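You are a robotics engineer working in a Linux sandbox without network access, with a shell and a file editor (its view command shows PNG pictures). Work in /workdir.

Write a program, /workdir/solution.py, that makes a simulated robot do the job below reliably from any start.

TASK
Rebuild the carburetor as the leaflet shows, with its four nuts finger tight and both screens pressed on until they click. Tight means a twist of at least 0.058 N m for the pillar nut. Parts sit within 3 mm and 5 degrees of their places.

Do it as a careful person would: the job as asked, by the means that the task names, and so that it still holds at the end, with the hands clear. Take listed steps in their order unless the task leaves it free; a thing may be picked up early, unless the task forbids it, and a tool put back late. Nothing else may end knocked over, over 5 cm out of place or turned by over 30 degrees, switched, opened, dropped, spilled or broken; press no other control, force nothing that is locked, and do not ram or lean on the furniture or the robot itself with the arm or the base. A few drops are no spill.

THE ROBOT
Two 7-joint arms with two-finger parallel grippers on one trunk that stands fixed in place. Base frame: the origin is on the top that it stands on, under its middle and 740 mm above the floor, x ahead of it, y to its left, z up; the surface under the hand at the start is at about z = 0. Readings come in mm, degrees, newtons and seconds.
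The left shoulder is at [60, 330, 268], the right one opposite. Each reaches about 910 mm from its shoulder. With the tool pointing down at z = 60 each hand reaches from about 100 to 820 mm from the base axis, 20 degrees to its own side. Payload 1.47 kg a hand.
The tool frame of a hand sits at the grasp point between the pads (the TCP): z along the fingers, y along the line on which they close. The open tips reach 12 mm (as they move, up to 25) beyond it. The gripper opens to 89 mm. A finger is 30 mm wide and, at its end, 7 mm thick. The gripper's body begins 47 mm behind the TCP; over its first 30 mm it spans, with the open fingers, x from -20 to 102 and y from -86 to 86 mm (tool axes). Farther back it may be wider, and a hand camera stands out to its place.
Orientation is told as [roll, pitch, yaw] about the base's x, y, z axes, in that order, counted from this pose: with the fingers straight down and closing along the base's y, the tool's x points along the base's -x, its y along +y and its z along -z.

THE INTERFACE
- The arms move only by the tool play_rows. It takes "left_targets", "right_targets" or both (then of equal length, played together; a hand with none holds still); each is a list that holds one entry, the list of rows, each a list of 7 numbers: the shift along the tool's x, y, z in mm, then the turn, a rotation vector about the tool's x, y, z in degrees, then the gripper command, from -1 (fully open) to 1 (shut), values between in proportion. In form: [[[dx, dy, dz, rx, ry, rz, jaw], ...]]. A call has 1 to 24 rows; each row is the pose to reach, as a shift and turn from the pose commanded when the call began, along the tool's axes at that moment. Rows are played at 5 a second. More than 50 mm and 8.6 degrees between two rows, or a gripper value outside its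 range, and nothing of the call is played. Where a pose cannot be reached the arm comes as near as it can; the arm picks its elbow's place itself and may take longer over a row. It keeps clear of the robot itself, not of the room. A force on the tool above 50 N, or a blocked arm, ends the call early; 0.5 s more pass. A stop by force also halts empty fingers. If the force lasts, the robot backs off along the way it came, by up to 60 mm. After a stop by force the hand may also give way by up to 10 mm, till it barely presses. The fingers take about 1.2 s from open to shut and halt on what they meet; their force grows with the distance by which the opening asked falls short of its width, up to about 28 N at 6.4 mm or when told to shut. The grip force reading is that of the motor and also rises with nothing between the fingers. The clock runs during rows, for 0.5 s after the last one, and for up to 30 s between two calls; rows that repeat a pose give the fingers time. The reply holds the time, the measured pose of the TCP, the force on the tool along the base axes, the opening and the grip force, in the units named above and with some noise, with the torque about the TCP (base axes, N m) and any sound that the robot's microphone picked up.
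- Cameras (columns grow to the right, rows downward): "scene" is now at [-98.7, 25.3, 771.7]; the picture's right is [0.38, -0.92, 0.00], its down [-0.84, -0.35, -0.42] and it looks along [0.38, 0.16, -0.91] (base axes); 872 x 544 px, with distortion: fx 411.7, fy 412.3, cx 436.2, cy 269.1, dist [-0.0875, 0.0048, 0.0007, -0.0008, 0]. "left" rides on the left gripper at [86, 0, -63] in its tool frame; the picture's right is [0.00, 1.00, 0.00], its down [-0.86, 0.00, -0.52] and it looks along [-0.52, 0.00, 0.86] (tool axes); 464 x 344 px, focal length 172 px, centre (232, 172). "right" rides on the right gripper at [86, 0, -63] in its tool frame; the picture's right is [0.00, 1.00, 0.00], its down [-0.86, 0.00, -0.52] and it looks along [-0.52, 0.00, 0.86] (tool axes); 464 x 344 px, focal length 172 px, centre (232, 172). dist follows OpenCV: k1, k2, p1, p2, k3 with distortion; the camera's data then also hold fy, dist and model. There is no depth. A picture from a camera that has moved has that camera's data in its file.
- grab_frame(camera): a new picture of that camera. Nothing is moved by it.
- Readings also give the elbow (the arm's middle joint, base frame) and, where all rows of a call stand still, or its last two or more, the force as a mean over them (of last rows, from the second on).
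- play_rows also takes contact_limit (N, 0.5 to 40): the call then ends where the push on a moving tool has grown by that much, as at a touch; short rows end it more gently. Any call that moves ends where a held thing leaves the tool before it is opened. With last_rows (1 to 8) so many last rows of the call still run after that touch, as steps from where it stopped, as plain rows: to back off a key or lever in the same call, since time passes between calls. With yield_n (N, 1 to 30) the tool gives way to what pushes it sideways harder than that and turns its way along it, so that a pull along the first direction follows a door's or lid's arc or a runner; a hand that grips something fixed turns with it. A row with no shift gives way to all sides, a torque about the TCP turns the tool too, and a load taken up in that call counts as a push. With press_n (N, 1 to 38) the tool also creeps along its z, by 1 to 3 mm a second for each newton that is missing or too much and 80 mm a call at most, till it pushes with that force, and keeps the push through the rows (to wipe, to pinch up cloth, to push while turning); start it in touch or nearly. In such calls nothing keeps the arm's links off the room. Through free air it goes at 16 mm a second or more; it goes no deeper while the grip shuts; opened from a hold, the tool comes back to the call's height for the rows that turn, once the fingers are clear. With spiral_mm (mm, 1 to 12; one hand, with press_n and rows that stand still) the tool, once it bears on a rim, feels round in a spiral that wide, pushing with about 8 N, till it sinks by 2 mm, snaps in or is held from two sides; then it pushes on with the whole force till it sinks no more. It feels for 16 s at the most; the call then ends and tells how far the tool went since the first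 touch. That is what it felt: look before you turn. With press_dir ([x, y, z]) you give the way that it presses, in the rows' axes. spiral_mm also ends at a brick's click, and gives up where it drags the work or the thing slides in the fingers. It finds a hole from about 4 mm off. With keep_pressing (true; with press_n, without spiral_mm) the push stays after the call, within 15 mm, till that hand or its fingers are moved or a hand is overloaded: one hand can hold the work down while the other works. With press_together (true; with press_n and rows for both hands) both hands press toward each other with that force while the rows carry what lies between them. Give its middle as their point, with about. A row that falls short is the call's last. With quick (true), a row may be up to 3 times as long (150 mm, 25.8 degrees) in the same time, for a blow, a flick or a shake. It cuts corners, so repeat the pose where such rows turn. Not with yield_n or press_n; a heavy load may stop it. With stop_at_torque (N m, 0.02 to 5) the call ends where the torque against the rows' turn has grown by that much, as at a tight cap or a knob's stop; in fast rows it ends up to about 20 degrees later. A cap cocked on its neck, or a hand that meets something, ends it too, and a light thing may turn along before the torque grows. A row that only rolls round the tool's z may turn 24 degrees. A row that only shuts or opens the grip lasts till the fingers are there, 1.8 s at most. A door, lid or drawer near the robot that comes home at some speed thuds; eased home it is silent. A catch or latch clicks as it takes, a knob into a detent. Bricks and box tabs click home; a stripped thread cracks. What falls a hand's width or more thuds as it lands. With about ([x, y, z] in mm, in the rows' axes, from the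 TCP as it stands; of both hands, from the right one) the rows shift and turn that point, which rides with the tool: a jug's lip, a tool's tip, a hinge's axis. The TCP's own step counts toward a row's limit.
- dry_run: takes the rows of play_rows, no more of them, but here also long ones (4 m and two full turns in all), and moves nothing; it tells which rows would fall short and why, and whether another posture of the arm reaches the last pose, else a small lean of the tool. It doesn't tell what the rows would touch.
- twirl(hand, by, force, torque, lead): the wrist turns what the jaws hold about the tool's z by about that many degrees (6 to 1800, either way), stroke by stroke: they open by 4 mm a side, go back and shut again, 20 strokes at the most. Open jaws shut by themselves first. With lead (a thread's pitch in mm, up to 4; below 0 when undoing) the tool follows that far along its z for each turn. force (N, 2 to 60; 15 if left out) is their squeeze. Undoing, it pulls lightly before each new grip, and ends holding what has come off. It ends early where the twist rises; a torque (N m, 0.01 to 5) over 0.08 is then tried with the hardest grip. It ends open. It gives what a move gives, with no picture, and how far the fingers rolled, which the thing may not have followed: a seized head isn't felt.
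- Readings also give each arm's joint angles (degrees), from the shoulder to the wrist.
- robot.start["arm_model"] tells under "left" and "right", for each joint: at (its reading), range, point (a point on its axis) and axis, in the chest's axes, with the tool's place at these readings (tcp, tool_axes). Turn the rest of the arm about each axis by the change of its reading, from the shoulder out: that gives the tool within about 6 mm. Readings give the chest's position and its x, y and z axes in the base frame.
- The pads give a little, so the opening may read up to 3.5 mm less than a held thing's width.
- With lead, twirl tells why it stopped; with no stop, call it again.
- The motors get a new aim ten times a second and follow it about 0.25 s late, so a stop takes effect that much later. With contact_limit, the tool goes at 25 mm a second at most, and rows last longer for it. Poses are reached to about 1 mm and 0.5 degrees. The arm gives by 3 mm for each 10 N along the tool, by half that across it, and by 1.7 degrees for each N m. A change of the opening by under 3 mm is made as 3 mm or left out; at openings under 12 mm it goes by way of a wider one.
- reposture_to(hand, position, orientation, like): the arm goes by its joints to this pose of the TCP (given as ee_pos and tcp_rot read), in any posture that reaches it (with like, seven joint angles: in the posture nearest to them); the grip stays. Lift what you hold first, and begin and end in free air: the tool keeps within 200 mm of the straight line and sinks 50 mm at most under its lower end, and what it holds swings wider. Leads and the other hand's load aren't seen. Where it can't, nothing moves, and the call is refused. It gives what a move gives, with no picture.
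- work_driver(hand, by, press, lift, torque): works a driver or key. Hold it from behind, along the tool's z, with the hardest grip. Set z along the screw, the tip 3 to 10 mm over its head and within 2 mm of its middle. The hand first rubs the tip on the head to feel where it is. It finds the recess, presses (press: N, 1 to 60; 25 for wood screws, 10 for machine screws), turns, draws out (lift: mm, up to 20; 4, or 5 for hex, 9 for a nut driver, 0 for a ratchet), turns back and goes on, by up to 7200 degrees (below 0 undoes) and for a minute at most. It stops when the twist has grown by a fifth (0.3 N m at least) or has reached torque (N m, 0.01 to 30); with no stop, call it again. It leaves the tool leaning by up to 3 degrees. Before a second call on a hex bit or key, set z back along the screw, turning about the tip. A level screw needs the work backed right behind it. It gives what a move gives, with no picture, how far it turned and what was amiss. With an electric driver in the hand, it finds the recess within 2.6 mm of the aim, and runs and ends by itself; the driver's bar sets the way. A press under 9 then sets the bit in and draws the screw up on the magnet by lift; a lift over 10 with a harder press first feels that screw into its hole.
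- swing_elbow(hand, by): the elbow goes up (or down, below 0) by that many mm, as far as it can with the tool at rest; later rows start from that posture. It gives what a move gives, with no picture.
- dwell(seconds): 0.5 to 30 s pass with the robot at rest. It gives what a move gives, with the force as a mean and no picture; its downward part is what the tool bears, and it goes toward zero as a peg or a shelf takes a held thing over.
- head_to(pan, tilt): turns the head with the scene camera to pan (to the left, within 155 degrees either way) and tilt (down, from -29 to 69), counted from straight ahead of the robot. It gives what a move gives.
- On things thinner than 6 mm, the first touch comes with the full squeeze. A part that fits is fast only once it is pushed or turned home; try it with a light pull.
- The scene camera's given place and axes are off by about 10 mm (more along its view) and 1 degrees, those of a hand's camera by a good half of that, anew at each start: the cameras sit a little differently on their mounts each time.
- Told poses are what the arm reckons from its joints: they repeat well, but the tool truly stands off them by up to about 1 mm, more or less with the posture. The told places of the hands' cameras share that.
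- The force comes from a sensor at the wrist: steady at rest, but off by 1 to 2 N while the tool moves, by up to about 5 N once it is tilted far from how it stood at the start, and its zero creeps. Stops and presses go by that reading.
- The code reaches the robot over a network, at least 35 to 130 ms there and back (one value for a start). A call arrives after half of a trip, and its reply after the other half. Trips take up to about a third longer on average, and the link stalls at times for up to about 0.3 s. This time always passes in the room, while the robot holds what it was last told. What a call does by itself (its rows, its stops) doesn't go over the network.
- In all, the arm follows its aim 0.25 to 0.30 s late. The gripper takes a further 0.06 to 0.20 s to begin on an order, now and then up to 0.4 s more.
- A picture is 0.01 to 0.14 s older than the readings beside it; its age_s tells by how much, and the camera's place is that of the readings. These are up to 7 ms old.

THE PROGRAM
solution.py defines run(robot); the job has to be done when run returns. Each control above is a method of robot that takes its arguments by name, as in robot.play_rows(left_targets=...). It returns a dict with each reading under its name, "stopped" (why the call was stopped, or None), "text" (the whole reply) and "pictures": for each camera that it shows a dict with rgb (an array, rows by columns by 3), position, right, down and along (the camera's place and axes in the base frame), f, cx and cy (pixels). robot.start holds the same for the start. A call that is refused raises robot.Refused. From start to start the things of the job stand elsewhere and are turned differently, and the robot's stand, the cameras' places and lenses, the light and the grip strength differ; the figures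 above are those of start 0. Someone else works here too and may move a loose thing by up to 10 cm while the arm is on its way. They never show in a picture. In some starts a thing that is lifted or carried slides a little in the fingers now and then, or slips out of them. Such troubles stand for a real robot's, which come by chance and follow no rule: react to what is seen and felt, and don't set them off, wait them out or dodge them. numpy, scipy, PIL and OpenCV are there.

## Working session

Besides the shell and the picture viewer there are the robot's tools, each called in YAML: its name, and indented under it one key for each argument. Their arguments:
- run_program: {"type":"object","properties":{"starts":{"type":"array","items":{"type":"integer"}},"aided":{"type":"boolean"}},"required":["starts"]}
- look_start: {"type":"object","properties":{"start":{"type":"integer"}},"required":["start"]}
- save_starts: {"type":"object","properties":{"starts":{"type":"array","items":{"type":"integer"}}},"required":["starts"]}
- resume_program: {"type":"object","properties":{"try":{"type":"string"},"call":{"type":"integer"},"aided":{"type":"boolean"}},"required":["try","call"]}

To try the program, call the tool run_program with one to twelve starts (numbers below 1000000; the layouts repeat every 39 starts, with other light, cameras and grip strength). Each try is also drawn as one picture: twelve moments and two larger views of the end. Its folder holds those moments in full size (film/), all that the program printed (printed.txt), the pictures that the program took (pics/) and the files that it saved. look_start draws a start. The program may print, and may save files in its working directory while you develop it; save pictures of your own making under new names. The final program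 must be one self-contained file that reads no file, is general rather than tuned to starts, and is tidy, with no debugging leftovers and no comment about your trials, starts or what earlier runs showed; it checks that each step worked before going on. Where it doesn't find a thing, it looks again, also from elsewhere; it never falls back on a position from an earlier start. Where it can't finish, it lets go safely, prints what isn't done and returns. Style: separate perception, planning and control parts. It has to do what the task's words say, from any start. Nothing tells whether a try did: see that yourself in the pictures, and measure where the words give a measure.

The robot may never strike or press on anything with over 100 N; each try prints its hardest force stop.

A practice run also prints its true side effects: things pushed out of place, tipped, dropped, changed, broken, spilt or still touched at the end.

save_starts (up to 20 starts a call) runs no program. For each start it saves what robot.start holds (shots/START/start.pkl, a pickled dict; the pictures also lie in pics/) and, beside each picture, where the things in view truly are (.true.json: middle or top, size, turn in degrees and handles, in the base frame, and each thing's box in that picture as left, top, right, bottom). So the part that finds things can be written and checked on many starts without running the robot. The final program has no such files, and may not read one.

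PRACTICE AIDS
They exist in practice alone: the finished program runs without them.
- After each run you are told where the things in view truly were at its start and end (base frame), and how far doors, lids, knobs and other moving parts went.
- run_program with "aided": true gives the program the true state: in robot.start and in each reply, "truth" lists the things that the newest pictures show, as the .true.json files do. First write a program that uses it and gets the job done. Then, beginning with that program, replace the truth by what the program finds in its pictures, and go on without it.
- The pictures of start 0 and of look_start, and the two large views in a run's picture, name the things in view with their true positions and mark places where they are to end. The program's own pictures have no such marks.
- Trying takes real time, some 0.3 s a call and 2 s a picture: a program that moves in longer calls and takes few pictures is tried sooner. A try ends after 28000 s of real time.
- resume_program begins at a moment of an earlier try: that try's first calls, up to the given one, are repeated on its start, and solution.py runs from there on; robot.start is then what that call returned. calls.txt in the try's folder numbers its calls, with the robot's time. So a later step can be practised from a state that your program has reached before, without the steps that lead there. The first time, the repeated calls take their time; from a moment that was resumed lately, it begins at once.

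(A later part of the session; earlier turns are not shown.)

run_program:
  starts: [39,40,41,44,46,49,50,51,52,55,57,100]

```text
start 39: the program ran to its end; ended at 2660 s after 1152 calls; force stops 0; side effects: none; picture: runs/040_start39/film.png
truly, at the start (base frame, mm): choke tube middle [87.0, 16.0, 13.0], turned 43.0 degrees; choke tube middle [426.0, 14.0, 13.0], turned 94.0 degrees; booster venturi middle [97.0, -218.0, 12.0], turned -141.0 degrees; booster venturi middle [138.0, 116.0, 12.0], turned -144.0 degrees; emulsion tube middle [391.0, -119.0, 28.0], turned -79.0 degrees; emulsion tube middle [400.0, -165.0, 28.0], turned -70.0 degrees; idle jet middle [348.0, -47.0, 14.0], turned 28.0 degrees; idle jet middle [283.0, -221.0, 14.0], turned -119.0 degrees; fuel float middle [168.0, -233.0, 17.0], turned 99.0 degrees; pump spring middle [127.0, -154.0, 10.0], turned -80.0 degrees; pump plunger middle [132.0, -102.0, 18.0], turned 76.0 degrees; carburetor cover middle [267.0, 281.0, 17.0], turned 10.0 degrees; air trumpet middle [240.0, 405.0, 18.0], turned -90.0 degrees; air trumpet middle [434.0, 477.0, 18.0], turned -162.0 degrees; pillar nut middle [173.0, 478.0, 25.0], turned -115.0 degrees; pillar nut middle [391.0, 195.0, 25.0], turned -154.0 degrees
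truly, at the end (base frame, mm): booster venturi middle [255.0, 30.0, 105.0], turned -91.0 degrees; carburetor cover middle [275.0, 75.0, 135.0], turned -90.0 degrees; air trumpet middle [255.0, 30.0, 142.0], turned -91.0 degrees; air trumpet middle [255.0, 120.0, 142.0], turned 91.0 degrees; pillar nut middle [213.0, 120.0, 153.0], turned 142.0 degrees; pillar nut middle [297.0, 120.0, 153.0], turned 168.0 degrees; pillar nut middle [297.0, 30.0, 153.0], turned -9.0 degrees; pillar nut middle [213.0, 30.0, 153.0], turned -39.0 degrees; gauze screen middle [256.0, 121.0, 183.0], turned -137.0 degrees; gauze screen middle [255.0, 120.0, 166.0], turned -162.0 degrees; cylinder head middle [270.0, -645.0, 59.0], turned -90.0 degrees; yellow tray middle [295.0, 693.0, 18.0], turned -90.0 degrees; camshaft rest middle [315.0, -867.0, 17.0], turned 0.0 degrees; blue towel middle [53.0, 791.0, 20.0], its own corners [[65.0, 904.0, 1.0], [56.0, 790.0, 1.0], [16.0, 688.0, 1.0], [163.0, 820.0, 1.0]], 31% lying open; bearing bridge middle [280.0, -970.0, 10.0], turned -88.0 degrees; intake bucket middle [260.0, -473.0, 11.0], turned 90.0 degrees
Setback: the pillar nut slipped out of the fingers.
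Setback: the screen slid in the fingers.
Setback: the screen isn't where it was.
Setback: one screen is nowhere to be seen.
Setback: the screen doesn't go in.
Setback: the screen doesn't go in.
Setback: the screen isn't where it was.
Setback: one screen is nowhere to be seen.
Setback: one screen is nowhere to be seen.
Stopped: the screen could not be fitted. Not done: screen, screen.

start 40: the program ran to its end; ended at 2428 s after 1010 calls; force stops 0; side effects: none; picture: runs/040_start40/film.png
truly, at the start (base frame, mm): choke tube middle [182.0, -74.0, 13.0], turned -156.0 degrees; choke tube middle [164.0, 59.0, 13.0], turned 164.0 degrees; booster venturi middle [288.0, -119.0, 12.0], turned 149.0 degrees; booster venturi middle [236.0, -207.0, 12.0], turned 32.0 degrees; emulsion tube middle [406.0, -92.0, 28.0], turned -71.0 degrees; emulsion tube middle [421.0, -135.0, 28.0], turned -62.0 degrees; idle jet middle [123.0, -218.0, 14.0], turned -77.0 degrees; idle jet middle [360.0, -127.0, 14.0], turned 169.0 degrees; fuel float middle [384.0, 38.0, 17.0], turned -90.0 degrees; pump spring middle [234.0, -146.0, 10.0], turned 78.0 degrees; pump plunger middle [231.0, -269.0, 18.0], turned -129.0 degrees; carburetor cover middle [276.0, 220.0, 17.0], turned -92.0 degrees; air trumpet middle [158.0, 160.0, 18.0], turned -176.0 degrees; air trumpet middle [301.0, 388.0, 18.0], turned 20.0 degrees; pillar nut middle [443.0, 334.0, 25.0], turned -7.0 degrees; pillar nut middle [197.0, 421.0, 25.0], turned -137.0 degrees
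truly, at the end (base frame, mm): booster venturi middle [255.0, -20.0, 105.0], turned 88.0 degrees; carburetor cover middle [275.0, 25.0, 135.0], turned -90.0 degrees; air trumpet middle [255.0, -20.0, 142.0], turned -90.0 degrees; air trumpet middle [255.0, 69.0, 142.0], turned 90.0 degrees; pillar nut middle [297.0, -20.0, 153.0], turned -99.0 degrees; pillar nut middle [213.0, -20.0, 153.0], turned 143.0 degrees; pillar nut middle [297.0, 70.0, 153.0], turned -37.0 degrees; pillar nut middle [213.0, 70.0, 153.0], turned -97.0 degrees; gauze screen middle [255.0, 70.0, 166.0], turned -64.0 degrees; gauze screen middle [256.0, 70.0, 183.0], turned 165.0 degrees; nut block middle [415.0, 260.0, 8.0], turned -90.0 degrees; cylinder head middle [270.0, -695.0, 59.0], turned -90.0 degrees; leaflet middle [592.0, -28.0, 133.0], turned -89.0 degrees; jet block middle [429.0, -157.0, 11.0], turned -71.0 degrees; camshaft rest middle [315.0, -917.0, 17.0], turned 0.0 degrees; intake bucket middle [260.0, -523.0, 11.0], turned 90.0 degrees
Setback: the choke tube isn't where it was.
Setback: the screen doesn't go in.
Setback: the screen isn't where it was.
Setback: the right arm fell short of its aim.
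Setback: one screen is nowhere to be seen.
Setback: the screen doesn't go in.
Setback: the screen doesn't go in.
Setback: the screen isn't where it was.
Setback: the right arm fell short of its aim.
ValueError: need at least one array to concatenate

start 41: the program ran to its end; ended at 4097 s after 1813 calls; force stops 0; side effects: none; picture: runs/040_start41/film.png
truly, at the start (base frame, mm): choke tube middle [184.0, -332.0, 13.0], turned 126.0 degrees; choke tube middle [328.0, -279.0, 13.0], turned 3.0 degrees; booster venturi middle [346.0, -166.0, 12.0], turned 166.0 degrees; booster venturi middle [535.0, -310.0, 12.0], turned 82.0 degrees; emulsion tube middle [461.0, -99.0, 28.0], turned -90.0 degrees; emulsion tube middle [461.0, -145.0, 28.0], turned -81.0 degrees; idle jet middle [291.0, -189.0, 14.0], turned 66.0 degrees; idle jet middle [208.0, -82.0, 14.0], turned 147.0 degrees; fuel float middle [164.0, -18.0, 17.0], turned 95.0 degrees; pump spring middle [402.0, -206.0, 10.0], turned -126.0 degrees; pump plunger middle [578.0, -246.0, 18.0], turned -173.0 degrees; carburetor cover middle [225.0, 194.0, 17.0], turned -164.0 degrees; air trumpet middle [191.0, 359.0, 18.0], turned 70.0 degrees; air trumpet middle [517.0, 384.0, 18.0], turned 28.0 degrees; pillar nut middle [381.0, 325.0, 25.0], turned -29.0 degrees; pillar nut middle [435.0, 45.0, 25.0], turned 29.0 degrees
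truly, at the end (base frame, mm): booster venturi middle [304.0, -20.0, 105.0], turned -90.0 degrees; carburetor cover middle [325.0, 25.0, 135.0], turned -90.0 degrees; air trumpet middle [305.0, -20.0, 142.0], turned 89.0 degrees; air trumpet middle [305.0, 70.0, 142.0], turned -91.0 degrees; pillar nut middle [347.0, -20.0, 153.0], turned -42.0 degrees; pillar nut middle [263.0, -20.0, 153.0], turned -38.0 degrees; pillar nut middle [347.0, 70.0, 153.0], turned 156.0 degrees; pillar nut middle [263.0, 70.0, 153.0], turned -38.0 degrees; gauze screen middle [305.0, 70.0, 165.0], turned -141.0 degrees; gauze screen middle [313.0, 68.0, 182.0], turned 21.0 degrees; cylinder head middle [320.0, -695.0, 59.0], turned -90.0 degrees; blue towel middle [103.0, 741.0, 20.0], its own corners [[116.0, 854.0, 1.0], [106.0, 740.0, 1.0], [66.0, 638.0, 1.0], [214.0, 769.0, 1.0]], 31% lying open; yellow tray middle [345.0, 643.0, 18.0], turned -90.0 degrees; exhaust bucket middle [250.0, -523.0, 11.0], turned 90.0 degrees; intake bucket middle [310.0, -523.0, 11.0], turned 90.0 degrees; camshaft rest middle [365.0, -917.0, 17.0], turned 0.0 degrees
Setback: the choke tube isn't where it was.
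Setback: the screen doesn't go in.
Setback: the screen isn't where it was.
Setback: the screen doesn't go in.
Setback: the screen isn't where it was.
Setback: one screen is nowhere to be seen.
Setback: the screen can't be reached.
Setback: one screen is nowhere to be seen.
Setback: one screen is nowhere to be seen.
Setback: one screen is nowhere to be seen.
Setback: one screen is nowhere to be seen.
Setback: one screen is nowhere to be seen.
Setback: one screen is nowhere to be seen.
Setback: one screen is nowhere to be seen.
Setback: one screen is nowhere to be seen.
Stopped: the screen could not be fitted. Not done: screen.

start 44: the program ran to its end; ended at 1952 s after 749 calls; force stops 0; side effects: none; picture: runs/040_start44/film.png
truly, at the start (base frame, mm): choke tube middle [201.0, -101.0, 13.0], turned 15.0 degrees; choke tube middle [150.0, -215.0, 13.0], turned 116.0 degrees; booster venturi middle [317.0, -297.0, 12.0], turned 131.0 degrees; booster venturi middle [479.0, 94.0, 12.0], turned 150.0 degrees; emulsion tube middle [452.0, -118.0, 28.0], turned -118.0 degrees; emulsion tube middle [430.0, -158.0, 28.0], turned -109.0 degrees; idle jet middle [262.0, -69.0, 14.0], turned -106.0 degrees; idle jet middle [195.0, -267.0, 14.0], turned 173.0 degrees; fuel float middle [555.0, -207.0, 17.0], turned 107.0 degrees; pump spring middle [169.0, 104.0, 10.0], turned -53.0 degrees; pump plunger middle [208.0, 24.0, 18.0], turned 18.0 degrees; carburetor cover middle [288.0, 257.0, 17.0], turned -88.0 degrees; air trumpet middle [342.0, 415.0, 18.0], turned -113.0 degrees; air trumpet middle [545.0, 417.0, 18.0], turned -84.0 degrees; pillar nut middle [171.0, 360.0, 7.0], turned -80.0 degrees; pillar nut middle [192.0, 431.0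, 25.0], turned 38.0 degrees
truly, at the end (base frame, mm): booster venturi middle [305.0, 30.0, 105.0], turned 91.0 degrees; carburetor cover middle [326.0, 75.0, 135.0], turned -90.0 degrees; air trumpet middle [305.0, 30.0, 142.0], turned -91.0 degrees; air trumpet middle [305.0, 120.0, 142.0], turned -89.0 degrees; pillar nut middle [263.0, 30.0, 153.0], turned 81.0 degrees; pillar nut middle [263.0, 120.0, 153.0], turned -53.0 degrees; pillar nut middle [347.0, 120.0, 153.0], turned 111.0 degrees; pillar nut middle [347.0, 30.0, 153.0], turned 37.0 degrees; gauze screen middle [438.0, 203.0, 12.0], turned 61.0 degrees; gauze screen middle [305.0, 120.0, 166.0], turned 149.0 degrees; nut block middle [465.0, 310.0, 8.0], turned -90.0 degrees; leaflet middle [625.0, 85.0, 133.0], turned -88.0 degrees; cylinder head middle [320.0, -645.0, 59.0], turned -90.0 degrees; camshaft rest middle [365.0, -867.0, 17.0], turned 0.0 degrees; bearing bridge middle [330.0, -970.0, 10.0], turned -88.0 degrees; exhaust bucket middle [370.0, -473.0, 11.0], turned 90.0 degrees
Setback: the choke tube isn't where it was.
Setback: the float slipped out of the fingers.
Setback: the screen doesn't go in.
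Setback: the screen slid in the fingers.
Setback: the screen isn't where it was.
ValueError: need at least one array to concatenate

start 46: the program ran to its end; ended at 1990 s after 744 calls; force stops 0; side effects: none; picture: runs/040_start46/film.png
truly, at the start (base frame, mm): choke tube middle [137.0, 23.0, 13.0], turned 144.0 degrees; choke tube middle [316.0, -141.0, 13.0], turned 122.0 degrees; booster venturi middle [283.0, -314.0, 12.0], turned -40.0 degrees; booster venturi middle [150.0, -58.0, 12.0], turned 171.0 degrees; emulsion tube middle [409.0, -190.0, 28.0], turned -86.0 degrees; emulsion tube middle [413.0, -236.0, 28.0], turned -77.0 degrees; idle jet middle [180.0, -114.0, 14.0], turned 166.0 degrees; idle jet middle [466.0, -169.0, 14.0], turned 131.0 degrees; fuel float middle [137.0, -174.0, 17.0], turned 59.0 degrees; pump spring middle [500.0, -292.0, 10.0], turned -110.0 degrees; pump plunger middle [350.0, -245.0, 18.0], turned -37.0 degrees; carburetor cover middle [195.0, 164.0, 17.0], turned 53.0 degrees; air trumpet middle [244.0, 353.0, 18.0], turned -89.0 degrees; air trumpet middle [373.0, 367.0, 18.0], turned 167.0 degrees; pillar nut middle [327.0, 154.0, 25.0], turned 88.0 degrees; pillar nut middle [496.0, 268.0, 25.0], turned 105.0 degrees
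truly, at the end (base frame, mm): booster venturi middle [255.0, -70.0, 105.0], turned -90.0 degrees; carburetor cover middle [276.0, -25.0, 135.0], turned -90.0 degrees; air trumpet middle [256.0, -70.0, 142.0], turned -91.0 degrees; air trumpet middle [255.0, 21.0, 142.0], turned 90.0 degrees; pillar nut middle [297.0, 20.0, 153.0], turned 80.0 degrees; pillar nut middle [297.0, -70.0, 153.0], turned 81.0 degrees; pillar nut middle [213.0, 20.0, 153.0], turned 90.0 degrees; pillar nut middle [213.0, -70.0, 153.0], turned 141.0 degrees; gauze screen middle [566.0, 271.0, 12.0], turned 125.0 degrees; gauze screen middle [255.0, 21.0, 166.0], turned 112.0 degrees; nut block middle [415.0, 210.0, 8.0], turned -90.0 degrees; cylinder head middle [270.0, -745.0, 59.0], turned -90.0 degrees; intake bucket middle [260.0, -573.0, 11.0], turned 90.0 degrees; exhaust bucket middle [200.0, -573.0, 11.0], turned 90.0 degrees; exhaust bucket middle [320.0, -573.0, 11.0], turned 90.0 degrees; intake bucket middle [380.0, -573.0, 11.0], turned 90.0 degrees
Setback: the trumpet isn't where it was.
Setback: the pillar nut slipped out of the fingers.
Setback: the pillar nut isn't where it was.
Setback: the screen doesn't go in.
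Setback: the screen isn't where it was.
ValueError: need at least one array to concatenate

start 49: the program ran to its end; ended at 1743 s after 637 calls; force stops 0; side effects: none; picture: runs/040_start49/film.png
truly, at the start (base frame, mm): choke tube middle [402.0, -152.0, 13.0], turned -169.0 degrees; choke tube middle [290.0, -254.0, 13.0], turned 90.0 degrees; booster venturi middle [216.0, -118.0, 12.0], turned -6.0 degrees; booster venturi middle [315.0, -176.0, 12.0], turned -134.0 degrees; emulsion tube middle [503.0, -77.0, 28.0], turned -89.0 degrees; emulsion tube middle [503.0, -123.0, 28.0], turned -80.0 degrees; idle jet middle [574.0, -240.0, 14.0], turned 157.0 degrees; idle jet middle [286.0, -66.0, 14.0], turned -134.0 degrees; fuel float middle [551.0, -339.0, 17.0], turned 15.0 degrees; pump spring middle [180.0, 106.0, 10.0], turned 81.0 degrees; pump plunger middle [204.0, -36.0, 18.0], turned -119.0 degrees; carburetor cover middle [317.0, 228.0, 17.0], turned -88.0 degrees; air trumpet middle [176.0, 395.0, 18.0], turned 162.0 degrees; air trumpet middle [507.0, 368.0, 18.0], turned -103.0 degrees; pillar nut middle [221.0, 111.0, 25.0], turned -157.0 degrees; pillar nut middle [449.0, 181.0, 25.0], turned -84.0 degrees
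truly, at the end (base frame, mm): booster venturi middle [305.0, -20.0, 105.0], turned -90.0 degrees; carburetor cover middle [324.0, 25.0, 135.0], turned -90.0 degrees; air trumpet middle [304.0, -20.0, 142.0], turned 89.0 degrees; air trumpet middle [305.0, 70.0, 142.0], turned 91.0 degrees; pillar nut middle [263.0, -20.0, 153.0], turned -39.0 degrees; pillar nut middle [347.0, 70.0, 153.0], turned -113.0 degrees; pillar nut middle [347.0, -20.0, 153.0], turned 21.0 degrees; pillar nut middle [263.0, 70.0, 153.0], turned -37.0 degrees; gauze screen middle [466.0, 3.0, 12.0], turned -63.0 degrees; gauze screen middle [305.0, 70.0, 166.0], turned 112.0 degrees; nut block middle [465.0, 260.0, 8.0], turned -90.0 degrees; cylinder head middle [320.0, -695.0, 59.0], turned -90.0 degrees; leaflet middle [648.0, 32.0, 133.0], turned -89.0 degrees; intake bucket middle [310.0, -523.0, 11.0], turned 90.0 degrees; camshaft rest middle [365.0, -917.0, 17.0], turned 0.0 degrees; exhaust bucket middle [370.0, -523.0, 11.0], turned 90.0 degrees
Setback: the trumpet doesn't go in.
Setback: the screen doesn't go in.
Setback: the screen isn't where it was.
ValueError: need at least one array to concatenate

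start 50: the program ran to its end; ended at 2417 s after 1097 calls; force stops 0; side effects: none; picture: runs/040_start50/film.png
truly, at the start (base frame, mm): choke tube middle [178.0, 507.0, 13.0], turned 32.0 degrees; choke tube middle [558.0, 163.0, 13.0], turned 72.0 degrees; booster venturi middle [410.0, 64.0, 12.0], turned 121.0 degrees; booster venturi middle [163.0, 296.0, 12.0], turned -43.0 degrees; emulsion tube middle [473.0, 255.0, 28.0], turned -89.0 degrees; emulsion tube middle [474.0, 209.0, 28.0], turned -80.0 degrees; idle jet middle [514.0, 352.0, 14.0], turned -156.0 degrees; idle jet middle [448.0, 355.0, 14.0], turned -23.0 degrees; fuel float middle [115.0, 189.0, 17.0], turned -44.0 degrees; pump spring middle [307.0, 184.0, 10.0], turned -155.0 degrees; pump plunger middle [391.0, 275.0, 18.0], turned -156.0 degrees; carburetor cover middle [179.0, 648.0, 17.0], turned -81.0 degrees; air trumpet middle [335.0, 701.0, 18.0], turned -116.0 degrees; air trumpet middle [468.0, 774.0, 18.0], turned 38.0 degrees; pillar nut middle [579.0, 714.0, 25.0], turned 85.0 degrees; pillar nut middle [363.0, 616.0, 25.0], turned -164.0 degrees
truly, at the end (base frame, mm): booster venturi middle [305.0, 379.0, 105.0], turned 91.0 degrees; pump plunger middle [377.0, 380.0, 112.0], turned -126.0 degrees; carburetor cover middle [325.0, 426.0, 135.0], turned -90.0 degrees; air trumpet middle [304.0, 380.0, 142.0], turned 89.0 degrees; pillar nut middle [347.0, 380.0, 153.0], turned 49.0 degrees; pillar nut middle [263.0, 380.0, 153.0], turned 66.0 degrees; gauze screen middle [383.0, 556.0, 12.0], turned 53.0 degrees; bearing bridge middle [330.0, -675.0, 10.0], turned -92.0 degrees; bearing bridge middle [330.0, -620.0, 10.0], turned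 -88.0 degrees; nut block middle [465.0, 660.0, 8.0], turned -90.0 degrees; camshaft rest middle [365.0, -517.0, 17.0], turned 0.0 degrees
Setback: the cover doesn't go in.
Setback: the screen doesn't go in.
Setback: the screen isn't where it was.
Setback: one screen is nowhere to be seen.
Setback: the screen doesn't go in.
Setback: the screen isn't where it was.
Setback: one screen is nowhere to be seen.
Setback: the screen doesn't go in.
Setback: the screen isn't where it was.
Stopped: the screen could not be fitted. Not done: screen, screen.

start 51: the program ran to its end; ended at 1636 s after 563 calls; force stops 0; side effects: none; picture: runs/040_start51/film.png
truly, at the start (base frame, mm): choke tube middle [433.0, 149.0, 13.0], turned 0.0 degrees; choke tube middle [258.0, 38.0, 13.0], turned -37.0 degrees; booster venturi middle [464.0, 351.0, 12.0], turned 167.0 degrees; booster venturi middle [426.0, -131.0, 12.0], turned -165.0 degrees; emulsion tube middle [476.0, 88.0, 28.0], turned -85.0 degrees; emulsion tube middle [481.0, 42.0, 28.0], turned -76.0 degrees; idle jet middle [399.0, 73.0, 14.0], turned -51.0 degrees; fuel float middle [374.0, -17.0, 17.0], turned 30.0 degrees; pump spring middle [170.0, -74.0, 10.0], turned -55.0 degrees; pump plunger middle [252.0, -89.0, 18.0], turned -175.0 degrees; carburetor cover middle [268.0, 425.0, 17.0], turned -1.0 degrees; air trumpet middle [142.0, 230.0, 18.0], turned 173.0 degrees; air trumpet middle [464.0, 570.0, 18.0], turned -5.0 degrees; pillar nut middle [558.0, 485.0, 25.0], turned -42.0 degrees; pillar nut middle [382.0, 508.0, 25.0], turned 107.0 degrees; pillar nut middle [421.0, 203.0, 25.0], turned 71.0 degrees
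truly, at the end (base frame, mm): booster venturi middle [305.0, 180.0, 105.0], turned 91.0 degrees; pump plunger middle [377.0, 180.0, 112.0], turned -125.0 degrees; carburetor cover middle [325.0, 225.0, 135.0], turned -90.0 degrees; air trumpet middle [305.0, 180.0, 142.0], turned -91.0 degrees; air trumpet middle [305.0, 270.0, 142.0], turned -89.0 degrees; pillar nut middle [347.0, 270.0, 153.0], turned -85.0 degrees; pillar nut middle [347.0, 180.0, 153.0], turned 109.0 degrees; pillar nut middle [263.0, 270.0, 153.0], turned -68.0 degrees; pillar nut middle [263.0, 180.0, 153.0], turned 22.0 degrees; gauze screen middle [309.0, 268.0, 169.0], turned -77.0 degrees; gauze screen middle [176.0, 65.0, 12.0], turned 55.0 degrees; nut block middle [465.0, 460.0, 8.0], turned -90.0 degrees; camshaft rest middle [365.0, -717.0, 17.0], turned 0.0 degrees; bearing bridge middle [330.0, -820.0, 10.0], turned -88.0 degrees; bearing bridge middle [330.0, -875.0, 10.0], turned -92.0 degrees; cylinder head middle [320.0, -495.0, 59.0], turned -90.0 degrees
Setback: the screen slipped out of the fingers.
Setback: the screen doesn't go in.
Setback: the screen isn't where it was.
ValueError: need at least one array to concatenate

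start 52: the program ran to its end; ended at 1648 s after 562 calls; force stops 0; side effects: none; picture: runs/040_start52/film.png
truly, at the start (base frame, mm): choke tube middle [457.0, 66.0, 13.0], turned -81.0 degrees; choke tube middle [130.0, 69.0, 13.0], turned 77.0 degrees; booster venturi middle [414.0, -19.0, 12.0], turned 1.0 degrees; booster venturi middle [385.0, -261.0, 12.0], turned -151.0 degrees; emulsion tube middle [470.0, -109.0, 28.0], turned -96.0 degrees; emulsion tube middle [465.0, -155.0, 28.0], turned -87.0 degrees; idle jet middle [240.0, -52.0, 14.0], turned -20.0 degrees; fuel float middle [469.0, -326.0, 17.0], turned 1.0 degrees; pump spring middle [346.0, -115.0, 10.0], turned 125.0 degrees; pump plunger middle [321.0, -273.0, 18.0], turned -64.0 degrees; carburetor cover middle [325.0, 226.0, 17.0], turned 81.0 degrees; air trumpet middle [270.0, 380.0, 18.0], turned 130.0 degrees; air trumpet middle [382.0, 379.0, 18.0], turned 175.0 degrees; pillar nut middle [474.0, 114.0, 25.0], turned -157.0 degrees; pillar nut middle [175.0, 237.0, 25.0], turned -155.0 degrees; pillar nut middle [558.0, 273.0, 25.0], turned -86.0 degrees
truly, at the end (base frame, mm): booster venturi middle [305.0, -20.0, 105.0], turned -90.0 degrees; carburetor cover middle [324.0, 25.0, 135.0], turned -90.0 degrees; air trumpet middle [305.0, -20.0, 142.0], turned 89.0 degrees; air trumpet middle [305.0, 70.0, 142.0], turned 91.0 degrees; pillar nut middle [347.0, 70.0, 153.0], turned -173.0 degrees; pillar nut middle [263.0, 70.0, 153.0], turned 143.0 degrees; pillar nut middle [347.0, -20.0, 153.0], turned -99.0 degrees; pillar nut middle [263.0, -20.0, 153.0], turned -38.0 degrees; gauze screen middle [305.0, 71.0, 166.0], turned -108.0 degrees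; gauze screen middle [251.0, -226.0, 12.0], turned 152.0 degrees; nut block middle [465.0, 260.0, 8.0], turned -90.0 degrees; cylinder head middle [320.0, -695.0, 59.0], turned -90.0 degrees; leaflet middle [650.0, 14.0, 133.0], turned -90.0 degrees; exhaust bucket middle [250.0, -523.0, 11.0], turned 90.0 degrees; intake bucket middle [310.0, -523.0, 11.0], turned 90.0 degrees; camshaft rest middle [365.0, -917.0, 17.0], turned 0.0 degrees
Setback: the screen doesn't go in.
Setback: the screen isn't where it was.
ValueError: need at least one array to concatenate

start 55: the program ran to its end; ended at 2831 s after 1297 calls; force stops 0; side effects: none; picture: runs/040_start55/film.png
truly, at the start (base frame, mm): choke tube middle [278.0, 194.0, 13.0], turned -68.0 degrees; choke tube middle [53.0, 94.0, 13.0], turned 164.0 degrees; booster venturi middle [301.0, 72.0, 12.0], turned 105.0 degrees; booster venturi middle [373.0, 450.0, 12.0], turned -128.0 degrees; emulsion tube middle [480.0, 221.0, 28.0], turned -83.0 degrees; emulsion tube middle [486.0, 175.0, 28.0], turned -74.0 degrees; idle jet middle [521.0, 106.0, 14.0], turned -126.0 degrees; idle jet middle [398.0, 127.0, 14.0], turned -1.0 degrees; fuel float middle [380.0, -24.0, 17.0], turned 6.0 degrees; pump spring middle [221.0, 23.0, 10.0], turned 22.0 degrees; pump plunger middle [103.0, 85.0, 18.0], turned -27.0 degrees; carburetor cover middle [210.0, 520.0, 17.0], turned 132.0 degrees; air trumpet middle [269.0, 718.0, 18.0], turned 36.0 degrees; air trumpet middle [452.0, 658.0, 18.0], turned -88.0 degrees; pillar nut middle [351.0, 643.0, 25.0], turned -128.0 degrees; pillar nut middle [418.0, 248.0, 25.0], turned 118.0 degrees
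truly, at the end (base frame, mm): booster venturi middle [305.0, 280.0, 105.0], turned -90.0 degrees; pump plunger middle [377.0, 280.0, 112.0], turned 48.0 degrees; carburetor cover middle [325.0, 325.0, 135.0], turned -90.0 degrees; air trumpet middle [306.0, 280.0, 142.0], turned -91.0 degrees; air trumpet middle [305.0, 370.0, 142.0], turned -89.0 degrees; pillar nut middle [263.0, 280.0, 153.0], turned 96.0 degrees; pillar nut middle [347.0, 280.0, 153.0], turned 96.0 degrees; pillar nut middle [347.0, 370.0, 153.0], turned -146.0 degrees; gauze screen middle [308.0, 371.0, 182.0], turned 69.0 degrees; gauze screen middle [305.0, 370.0, 165.0], turned -130.0 degrees; yellow tray middle [345.0, 943.0, 18.0], turned -90.0 degrees; nut block middle [465.0, 560.0, 8.0], turned -90.0 degrees; bearing bridge middle [330.0, -720.0, 10.0], turned -88.0 degrees; bearing bridge middle [330.0, -775.0, 10.0], turned -92.0 degrees; camshaft rest middle [365.0, -617.0, 17.0], turned 0.0 degrees; blue towel middle [103.0, 1041.0, 20.0], its own corners [[115.0, 1154.0, 1.0], [106.0, 1040.0, 1.0], [66.0, 938.0, 1.0], [213.0, 1070.0, 1.0]], 31% lying open
Setback: the screen doesn't go in.
Setback: the screen isn't where it was.
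Setback: one screen is nowhere to be seen.
Setback: the screen slipped out of the fingers.
Setback: one screen is nowhere to be seen.
Setback: one screen is nowhere to be seen.
Setback: one screen is nowhere to be seen.
Setback: one screen is nowhere to be seen.
ValueError: need at least one array to concatenate

start 57: the program ran to its end; ended at 1800 s after 668 calls; force stops 0; side effects: none; picture: runs/040_start57/film.png
truly, at the start (base frame, mm): choke tube middle [161.0, 249.0, 13.0], turned -45.0 degrees; choke tube middle [196.0, 105.0, 13.0], turned 92.0 degrees; booster venturi middle [439.0, 324.0, 12.0], turned 42.0 degrees; booster venturi middle [285.0, 172.0, 12.0], turned 15.0 degrees; emulsion tube middle [374.0, 112.0, 28.0], turned -87.0 degrees; emulsion tube middle [377.0, 66.0, 28.0], turned -78.0 degrees; idle jet middle [245.0, 322.0, 14.0], turned 162.0 degrees; fuel float middle [551.0, 0.0, 17.0], turned -46.0 degrees; pump spring middle [445.0, 249.0, 10.0], turned 171.0 degrees; pump plunger middle [197.0, 34.0, 18.0], turned -10.0 degrees; carburetor cover middle [167.0, 514.0, 17.0], turned -50.0 degrees; air trumpet middle [241.0, 731.0, 18.0], turned -129.0 degrees; air trumpet middle [356.0, 658.0, 18.0], turned 17.0 degrees; pillar nut middle [507.0, 704.0, 25.0], turned 84.0 degrees; pillar nut middle [430.0, 485.0, 25.0], turned 55.0 degrees; pillar nut middle [494.0, 391.0, 25.0], turned -104.0 degrees
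truly, at the end (base frame, mm): pump plunger middle [377.0, 280.0, 112.0], turned 50.0 degrees; carburetor cover middle [325.0, 325.0, 135.0], turned -90.0 degrees; air trumpet middle [306.0, 281.0, 142.0], turned 89.0 degrees; air trumpet middle [305.0, 371.0, 142.0], turned -89.0 degrees; pillar nut middle [263.0, 280.0, 153.0], turned 67.0 degrees; pillar nut middle [347.0, 370.0, 153.0], turned 34.0 degrees; pillar nut middle [347.0, 280.0, 153.0], turned -130.0 degrees; pillar nut middle [263.0, 370.0, 153.0], turned 173.0 degrees; gauze screen middle [306.0, 281.0, 165.0], turned 109.0 degrees; gauze screen middle [305.0, 371.0, 165.0], turned -122.0 degrees; bearing bridge middle [330.0, -720.0, 10.0], turned -88.0 degrees; bearing bridge middle [330.0, -775.0, 10.0], turned -92.0 degrees; camshaft rest middle [365.0, -617.0, 17.0], turned 0.0 degrees; yellow tray middle [345.0, 943.0, 18.0], turned -90.0 degrees; nut block middle [465.0, 560.0, 8.0], turned -90.0 degrees; cylinder head middle [320.0, -395.0, 59.0], turned -90.0 degrees
Setback: the booster venturi isn't where it was.
Setback: a screen doesn't snap on.
Setback: a screen doesn't snap on.
Setback: the screen slid in the fingers.
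Setback: the screen slipped out of the fingers.
The carburetor is rebuilt.

start 100: the program ran to its end; ended at 2641 s after 1085 calls; force stops 0; side effects: none; picture: runs/040_start100/film.png
truly, at the start (base frame, mm): choke tube middle [168.0, -207.0, 13.0], turned 136.0 degrees; choke tube middle [362.0, -267.0, 13.0], turned -111.0 degrees; booster venturi middle [164.0, 86.0, 12.0], turned -178.0 degrees; booster venturi middle [549.0, -326.0, 12.0], turned 116.0 degrees; emulsion tube middle [478.0, -105.0, 28.0], turned -92.0 degrees; emulsion tube middle [477.0, -151.0, 28.0], turned -83.0 degrees; idle jet middle [416.0, -351.0, 14.0], turned 130.0 degrees; fuel float middle [177.0, -48.0, 17.0], turned -59.0 degrees; pump spring middle [168.0, -287.0, 10.0], turned -45.0 degrees; pump plunger middle [348.0, -128.0, 18.0], turned -135.0 degrees; carburetor cover middle [327.0, 223.0, 17.0], turned -91.0 degrees; air trumpet middle [373.0, 378.0, 18.0], turned 3.0 degrees; air trumpet middle [601.0, 318.0, 18.0], turned -57.0 degrees; pillar nut middle [157.0, 230.0, 25.0], turned -28.0 degrees; pillar nut middle [443.0, 407.0, 25.0], turned -36.0 degrees; pillar nut middle [461.0, 120.0, 25.0], turned -163.0 degrees
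truly, at the end (base frame, mm): booster venturi middle [305.0, -20.0, 105.0], turned 90.0 degrees; carburetor cover middle [325.0, 25.0, 135.0], turned -90.0 degrees; air trumpet middle [305.0, 70.0, 142.0], turned -89.0 degrees; air trumpet middle [305.0, -21.0, 142.0], turned -90.0 degrees; pillar nut middle [263.0, -20.0, 153.0], turned -99.0 degrees; pillar nut middle [347.0, -20.0, 153.0], turned -44.0 degrees; pillar nut middle [347.0, 70.0, 153.0], turned 171.0 degrees; pillar nut middle [263.0, 70.0, 153.0], turned 23.0 degrees; gauze screen middle [304.0, 70.0, 166.0], turned 13.0 degrees; gauze screen middle [297.0, 65.0, 183.0], turned 69.0 degrees; cylinder head middle [320.0, -695.0, 59.0], turned -90.0 degrees; blue towel middle [103.0, 741.0, 20.0], its own corners [[115.0, 854.0, 1.0], [106.0, 740.0, 1.0], [66.0, 638.0, 1.0], [213.0, 770.0, 1.0]], 31% lying open; yellow tray middle [345.0, 643.0, 18.0], turned -90.0 degrees; exhaust bucket middle [250.0, -523.0, 11.0], turned 90.0 degrees; intake bucket middle [310.0, -523.0, 11.0], turned 90.0 degrees; camshaft rest middle [365.0, -917.0, 17.0], turned 0.0 degrees
Setback: the screen doesn't go in.
Setback: the screen isn't where it was.
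Setback: one screen is nowhere to be seen.
Setback: the screen doesn't go in.
Setback: the screen doesn't go in.
Setback: the screen isn't where it was.
Setback: one screen is nowhere to be seen.
Setback: one screen is nowhere to be seen.
Stopped: the screen could not be fitted. Not done: screen, screen.
```

```bash
cd /workdir; for s in 52 57; do echo == $s; awk '/PLAN screen/{f=1} f' runs/040_start$s/notes.txt | cut -c1-170 | head -75; done
```

```text
== 52
[479 1503s] PLAN screen [127. -28.] left 0.95 0.41 lean 0 0 lead [ 0.  0. 32.] gap 69.0 to [305.  70. 153.] [  45.  -13.   14.  131.    4.   61. -130.]
[482 1513s]  seen [-0.5   1.28  0.76] 0.0 0.66
[485 1519s]  gripped 48.7 4.5 [-1.6 -0.5  1.9] [ 0.04 -0.17  0.2 ]
[489 1527s]  eased 51.1 0.1 None
[490 1527s]   in hand 0.07 -0.5 0.07
[490 1527s]  held [-0.26  0.07  0.01] 51.1
[490 1527s]  site [-0.66  0.27 -0.17] 0.38
[493 1532s]  lowered True [0. 0.] [-0.41 -0.44 45.15] [-1.7 -0.5  1.1]
[494 1533s]  lowered True [0. 0.] [-0.31 -0.54 45.15] [-1.7 -0.5  1.1]
[496 1536s]  lowered True [1.2 0. ] [ 1.85  0.46 45.16] [-1.4 -0.5  1.1]
[497 1538s]  lowered True [1.2 0. ] [ 1.75  0.06 45.06] [-1.6 -0.6  1.6]
[499 1541s]  lowered True [-1.2  0. ] [-1.35  0.46 45.26] [-1.5 -0.4  1.1]
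[500 1543s]  lowered True [-1.2  0. ] [-1.25  0.36 45.26] [-1.5 -0.3  1.2]
[502 1546s]  lowered True [0.6  1.04] [-0.02  1.02 44.95] [-1.8 -0.5  1.1]
[503 1548s]  lowered True [0.6  1.04] [ 0.08  0.92 44.95] [-1.8 -0.6  1.1]
[505 1550s]  lowered True [-0.6  -1.04] [-0.38 -1.15 45.05] [-1.6 -0.6  0.5]
[507 1554s]  lowered True [-0.6   1.04] [-0.45  0.86 45.16] [-1.5 -0.8  1.2]
[508 1555s]  lowered True [-0.6   1.04] [-0.25  0.96 45.16] [-1.5 -0.8  1.6]
[510 1558s]  lowered True [ 0.6  -1.04] [ 0.05 -1.13 45.05] [-1.8 -0.6  0.9]
[511 1560s]  lowered True [ 0.6  -1.04] [ 0.05 -1.23 45.05] [-1.7 -0.6  1.1]
[513 1563s]  lowered True [2.22 0.6 ] [ 2.24  1.01 44.95] [-1.7 -0.8  1.2]
[514 1565s]  lowered True [2.22 0.6 ] [ 2.44  0.61 44.95] [-1.8 -0.7  1.6]
[516 1568s]  lowered True [1.45 1.79] [ 1.41  2.07 45.46] [-1.7 -1.   1.3]
[518 1571s]  lowered True [0.12 2.3 ] [ 0.23  2.17 44.85] [-1.9 -0.9  1.3]
[519 1573s]  lowered True [0.12 2.3 ] [ 0.43  1.97 44.75] [-1.7 -0.9  1.6]
[521 1576s]  lowered True [-1.25  1.93] [-1.11  1.73 44.76] [-1.3 -0.8  1.2]
[522 1577s]  lowered True [-1.25  1.93] [-1.11  2.03 44.76] [-1.7 -0.8  1.7]
[524 1581s]  lowered True [-2.15  0.82] [-2.28  1.03 45.15] [-1.6 -0.7  1.1]
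[526 1584s]  lowered True [-2.22 -0.6 ] [-1.95 -0.72 45.25] [-2.  -0.8  1.4]
[527 1585s]  lowered True [-2.22 -0.6 ] [-1.85 -0.92 45.25] [-2.  -0.7  1.5]
[529 1588s]  lowered True [-1.45 -1.79] [-1.8  -1.05 45.06] [-1.7 -0.8  1.1]
[530 1590s]  lowered True [-1.45 -1.79] [-2.3  -1.25 44.96] [-1.6 -0.8  0.9]
[532 1593s]  lowered True [-0.12 -2.3 ] [ 0.79 -2.42 44.95] [-1.8 -1.   1.1]
[533 1595s]  lowered True [-0.12 -2.3 ] [ 0.69 -2.52 44.75] [-1.9 -0.9  1.4]
[535 1598s]  lowered True [ 1.25 -1.93] [ 0.69 -2.02 45.05] [-1.7 -0.8  1.5]
[536 1600s]  lowered True [ 1.25 -1.93] [ 0.79 -2.22 45.05] [-1.8 -0.8  1.5]
[538 1602s]  lowered True [ 2.15 -0.82] [ 1.88 -1.16 45.25] [-1.8 -0.9  0.7]
[538 1602s] PRINT Setback: the screen doesn't go in.
[538 1602s] SETBACK [306.5  69.3 189.2] 51.1
[541 1613s]  put down [-0.26  1.29 -3.81] [-1.6 -1.1  0.9]
[544 1616s] PLAN screen [345. 242.] left 0.53 0.0 lean 0 0 lead [ 0.  0. 32.] gap 69.0 to [305.  70. 153.] [  0. -15.  19. 162.   8.  32.  42.]
[546 1622s]  seen [-1.03  6.02  0.  ] 0.0 0.01
[546 1622s] PRINT Setback: the screen isn't where it was.
[546 1622s] SETBACK [344.6 241.5  58.2] 69.1
[554 1636s]   suspects screen []
[554 1636s]   suspects screen [(0.21, array([309.,  91.,   8.]))]
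[554 1636s]   suspects screen [(0.27, array([435., 272.,  16.])), (0.25, array([435., 245.,  16.])), (0.19, array([471., 245.,  16.])), (0.18, array([471., 270.,  16.]))]
[558 1643s]   recognise screen [435.02 271.98  15.55] 2 [(0.15, 0), (0.06, 30)]
[562 1648s]   recognise screen [434.75 244.85  15.55] 2 [(0.2, 0), (0.11, 9)]
[562 1648s] CRASH fit(seat)
    ~~~~~~~~~~^^^^^^
  File "solution.py", line 2139, in fit
    self.advance(seat)
    ~~~~~~~~~~~~^^^^^^
  File "solution.py", line 2176, in advance
    return self.crew.seek(kind, near)
           ~~~~~~~~~~~~~~^^^^^^^^^^^^
  File "solution.py", line 2088, in seek
    if any(sighting.sure for sighting in self.follow_up(kind, views, middle, reach, grounds, sightings)):
                                         ~~~~~~~~~~~~~~^^^^^^^^^^^^^^^^^^^^^^^^^^^^^^^^^^^^^^^^^^^^^^^^
  File "solution.py", line 2106, in follow_up
    score, part = recognise(close, kind, at, ground, known)
                  ~~~~~~~~~^^^^^^^^^^^^^^^^^^^^^^^^^^^^^^^^
  File "solution.py", line 980, in recognise
    pose, score = examine(views, shape, start, 5, range(-6, 7, 2) if len(yaws) > 1 else (0,))
                  ~~~~~~~^^^^^^^^^^^^^^^^^^^^^^^^^^^^^^^^^^^^^^^^^^^^^^^^^^^^^^^^^^^^^^^^^^^^
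  File "solution.py", line 791, in examine
    pose = refine(views, shape, pose, (2, 2, 0.7, 0, 0, 4 * (len(yaws) > 1)), (2, 1.5))
  File "solution.py", line 632, in refine
    return nudged(pose, align(views, shape, lambda x, view: (view.camera, nudged(pose, x)), spread, reaches))
                        ~~~~~^^^^^^^^^^^^^^^^^^^^^^^^^^^^^^^^^^^^^^^^^^^^^^^^^^^^^^^^^^^^^^^^^^^^^^^^^^^^^^^
  File "solution.py", line 618, in align
    weight, miss = np.concatenate([m[3] for m in matches]), misses(x)
                   ~~~~~~~~~~~~~~^^^^^^^^^^^^^^^^^^^^^^^^^
ValueError: need at least one array to concatenate
== 57
[522 1543s] PLAN screen [429. 188.] left 0.52 0.0 lean 0 0 lead [ 0.  0. 32.] gap 69.0 to [305. 370. 153.] [ 55. -64. -29. 157. -26.  87. -99.]
[525 1551s]  seen [-0.4   0.3   0.38] 0.0 0.68
[528 1557s]  gripped 48.4 4.8 [-0.4  0.3  1.1] [-0.33 -0.15  0.3 ]
[532 1565s]  eased 52.0 0.1 None
[533 1565s]   in hand -0.01 -4.0 0.08
[533 1565s]  held [ 0.43 -0.32  0.05] 52.0
[533 1565s]  site [-0.27  0.08  0.04] 0.42
[536 1570s]  lowered True [0. 0.] [ 0.27 -0.14 45.62] [-0.6  0.4  0.8]
[537 1571s]  lowered True [0. 0.] [ 0.77 -0.14 45.62] [-0.7  0.3  1. ]
[539 1574s]  lowered True [1.2 0. ] [ 1.12  0.17 45.72] [-1.1  0.5  0.8]
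[540 1576s]  lowered True [1.2 0. ] [ 1.18  0.09 45.72] [-1.1  0.3  0.9]
[542 1579s]  lowered True [-1.2  0. ] [-1.28 -0.33 45.52] [-0.9  0.3  1.1]
[543 1581s]  lowered True [-1.2  0. ] [-1.08 -0.33 45.62] [-1.   0.2  1. ]
[545 1584s]  lowered True [0.6  1.04] [-0.03  1.56 45.62] [-0.8  0.2  1.1]
[546 1585s]  lowered True [0.6  1.04] [ 0.37  1.56 45.62] [-0.7  0.4  1. ]
[548 1589s]  lowered True [-0.6  -1.04] [-0.71 -1.1  45.22] [-0.9  0.5  1.2]
[549 1590s]  lowered True [-0.6  -1.04] [-0.21 -1.   45.22] [-1.   0.5  1.3]
[551 1593s]  lowered True [-0.6   1.04] [-1.06  0.91 45.62] [-0.6  0.2  0.6]
[552 1595s]  lowered True [-0.6   1.04] [-0.86  0.81 45.62] [-1.1 -0.1  1.2]
[554 1598s]  lowered True [ 0.6  -1.04] [ 0.44 -0.79 45.62] [-1.2  0.2  1.3]
[555 1600s]  lowered True [ 0.6  -1.04] [ 0.54 -0.89 45.62] [-0.9  0.2  1.4]
[557 1603s]  lowered True [2.22 0.6 ] [ 2.29  0.3  45.62] [-0.9  0.2  1.2]
[558 1604s]  lowered True [2.22 0.6 ] [ 2.59  0.2  45.52] [-0.8  0.2  0.9]
[560 1608s]  lowered True [1.45 1.79] [ 1.3   1.95 45.12] [-0.9  0.1  1. ]
[561 1609s]  lowered True [1.45 1.79] [ 1.02  2.09 45.02] [-0.6 -0.1  1. ]
[563 1612s]  lowered True [0.12 2.3 ] [ 0.69  2.1  45.32] [-0.7  0.2  1.1]
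[564 1614s]  lowered True [0.12 2.3 ] [ 0.29  1.9  45.02] [-0.5  0.1  0. ]
[566 1617s]  lowered True [-1.25  1.93] [-1.29  2.44 45.12] [0.1 1.  0.9]
[567 1618s]  lowered True [-1.25  1.93] [-1.11  2.5  45.02] [-0.6  0.5  1.1]
[569 1621s]  lowered True [-2.15  0.82] [-2.25  1.81 46.92] [1.  4.1 0.5]
[571 1624s]  lowered True [-2.22 -0.6 ] [-2.12 -1.8  45.32] [-0.1  1.   1.3]
[572 1626s]  lowered True [-2.22 -0.6 ] [-1.62 -1.7  44.82] [0.  0.9 1. ]
[574 1629s]  lowered True [-1.45 -1.79] [-2.17 -1.91 42.92] [-0.8 -0.1  0.2]
[575 1632s]  lowered False [-1.45 -1.79] [-2.5  -2.65 40.32] [-1.5 -1.6  1.3]
[576 1634s]  lowered True [-1.45 -1.79] [-2.5  -2.46 38.32] [-1.3 -0.8  1.6]
[580 1640s]  touched 61.56
[584 1649s]  pressed False 59.6 [-7.1 -4.7 34.8] None
[585 1650s] PRINT Setback: a screen doesn't snap on.
[585 1650s] SETBACK [303.7 368.3 218.1] 19.9
[588 1656s]  touched 62.16
[592 1665s]  pressed False 59.42 [-8.7 -6.9 35.1] None
[593 1667s] PRINT Setback: a screen doesn't snap on.
[593 1667s] SETBACK [306.9 370.1 215.9] 19.6
[596 1673s]  touched 61.27
[598 1677s]  pressed True 57.24 [-3.7 -0.3 16.3] snap
[600 1679s] PLAN screen [330. 487.] left 0.53 0.0 lean 0 0 lead [ 0.  0. 32.] gap 69.0 to [305. 280. 153.] [ 22. -52. -25. 154. -20.  76. -19.]
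[603 1688s]  seen [-0.09  0.05  0.25] 0.0 0.73
[606 1694s]  gripped 48.8 4.6 [-1.4 -0.3  2.8] [-0.09  0.02  1.  ]
[610 1703s]  eased 52.0 0.0 None
[611 1703s]   in hand 0.05 -2.0 0.11
[611 1703s]  held [ 0.43 -0.36  0.07] 52.0
[611 1703s]  site [-0.31 -0.13  0.46] 0.31
[614 1707s]  lowered True [0. 0.] [ 0.43 -0.04 50.48] [-1.2  0.2  1.1]
[616 1710s]  lowered True [1.2 0. ] [ 0.62  0.   50.97] [-1.3  0.1  0.9]
[617 1712s]  lowered True [1.2 0. ] [ 0.72  0.   50.97] [-1.2  0.   1. ]
[619 1715s]  lowered True [-1.2  0. ] [-1.   -0.09 50.18] [-1.1  0.1  1. ]
[620 1716s]  lowered True [-1.2  0. ] [-0.9   0.01 50.18] [-1.1 -0.1  1.5]
[622 1720s]  lowered True [0.6  1.04] [ 0.8   1.1  50.08] [-1.1  0.1  1.4]
[623 1721s]  lowered True [0.6  1.04] [ 0.45  1.23 49.98] [-0.8  0.1  0.6]
[625 1724s]  lowered True [-0.6  -1.04] [-0.4  -1.75 50.88] [-1.1  0.3  0.7]
[627 1728s]  lowered True [-0.6   1.04] [-0.79  1.75 47.38] [-0.7 -0.3  0.1]
[628 1730s]  lowered True [-0.6   1.04] [-0.49  2.25 46.08] [-0.9 -0.1  0. ]
[629 1732s]  lowered True [-0.6   1.04] [-0.89  1.65 44.98] [-1.2  0.   0.1]
[630 1734s]  lowered True [-0.6   1.04] [-0.79  1.95 44.08] [-1.  -0.1  0.3]
[631 1735s]  lowered True [-0.6   1.04] [-0.29  1.55 44.08] [-1.3  0.2  0.8]
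[633 1738s]  lowered True [ 0.6  -1.04] [ 0.42 -1.13 43.78] [-0.9  0.   1.2]
[634 1740s]  lowered True [ 0.6  -1.04] [ 0.52 -1.03 43.68] [-1.3  0.   1.7]
[636 1743s]  lowered True [2.22 0.6 ] [ 2.08  0.79 44.38] [-0.9 -0.3  1.3]
[638 1746s]  lowered True [1.45 1.79] [ 1.92  1.57 44.68] [-0.8 -0.1  0.9]
[639 1748s]  lowered True [1.45 1.79] [ 1.42  1.07 44.68] [-0.8 -0.1  1.1]
[641 1751s]  lowered True [0.12 2.3 ] [ 0.66  2.83 43.88] [-0.7 -0.5  1.2]
[642 1753s]  lowered True [0.12 2.3 ] [ 0.16  2.63 42.38] [-0.5 -0.3  0.4]
[643 1754s]  lowered True [0.12 2.3 ] [ 0.16  2.63 42.98] [-0.5 -0.8  0.7]
[645 1757s]  lowered True [-1.25  1.93] [-1.13  1.99 43.68] [-0.2 -0.4  1.6]
[647 1760s]  lowered True [-2.15  0.82] [-2.23  0.49 43.88] [-0.7 -0.3  1.3]
```

```bash
cd /workdir; grep -h " eased" runs/040_start*/notes.txt | cut -c1-100 | tr '\n' ';'; echo; grep -A22 CRASH runs/040_start52/notes.txt | cut -c1-200
```

```text
[527 1648s]  eased 52.0 0.0 None;[731 1994s]  eased 51.3 0.1 None;[801 2114s]  eased 51.5 0.1 None;[622 1740s]  eased 52.1 0.0 None;[798 2052s]  eased 51.4 0.0 None;[865 2158s]  eased 52.1 0.1 None;[555 1627s]  eased 51.9 0.0 None;[786 2032s]  eased 51.9 0.0 None;[854 2148s]  eased 51.6 0.0 None;[504 1538s]  eased 52.0 0.0 None;[699 1901s]  eased 51.6 0.0 None;[621 1725s]  eased 51.2 0.1 None;[689 1847s]  eased 51.7 0.1 None;[678 1879s]  eased 52.1 0.1 None;[569 1626s]  eased 51.3 0.1 None;[598 1604s]  eased 52.0 0.0 None;[803 1937s]  eased 51.3 0.0 None;[1029 2295s]  eased 52.0 2.0 None;[501 1531s]  eased 52.1 0.2 None;[489 1527s]  eased 51.1 0.1 None;[476 1450s]  eased 52.0 0.0 None;[735 1913s]  eased 51.5 0.0 None;[532 1565s]  eased 52.0 0.1 None;[610 1703s]  eased 52.0 0.0 None;
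[562 1648s] CRASH fit(seat)
    ~~~~~~~~~~^^^^^^
  File "solution.py", line 2139, in fit
    self.advance(seat)
    ~~~~~~~~~~~~^^^^^^
  File "solution.py", line 2176, in advance
    return self.crew.seek(kind, near)
           ~~~~~~~~~~~~~~^^^^^^^^^^^^
  File "solution.py", line 2088, in seek
    if any(sighting.sure for sighting in self.follow_up(kind, views, middle, reach, grounds, sightings)):
                                         ~~~~~~~~~~~~~~^^^^^^^^^^^^^^^^^^^^^^^^^^^^^^^^^^^^^^^^^^^^^^^^
  File "solution.py", line 2106, in follow_up
    score, part = recognise(close, kind, at, ground, known)
                  ~~~~~~~~~^^^^^^^^^^^^^^^^^^^^^^^^^^^^^^^^
  File "solution.py", line 980, in recognise
    pose, score = examine(views, shape, start, 5, range(-6, 7, 2) if len(yaws) > 1 else (0,))
                  ~~~~~~~^^^^^^^^^^^^^^^^^^^^^^^^^^^^^^^^^^^^^^^^^^^^^^^^^^^^^^^^^^^^^^^^^^^^
  File "solution.py", line 791, in examine
    pose = refine(views, shape, pose, (2, 2, 0.7, 0, 0, 4 * (len(yaws) > 1)), (2, 1.5))
  File "solution.py", line 632, in refine
    return nudged(pose, align(views, shape, lambda x, view: (view.camera, nudged(pose, x)), spread, reaches))
                        ~~~~~^^^^^^^^^^^^^^^^^^^^^^^^^^^^^^^^^^^^^^^^^^^^^^^^^^^^^^^^^^^^^^^^^^^^^^^^^^^^^^^
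  File "solution.py", line 618, in align
```

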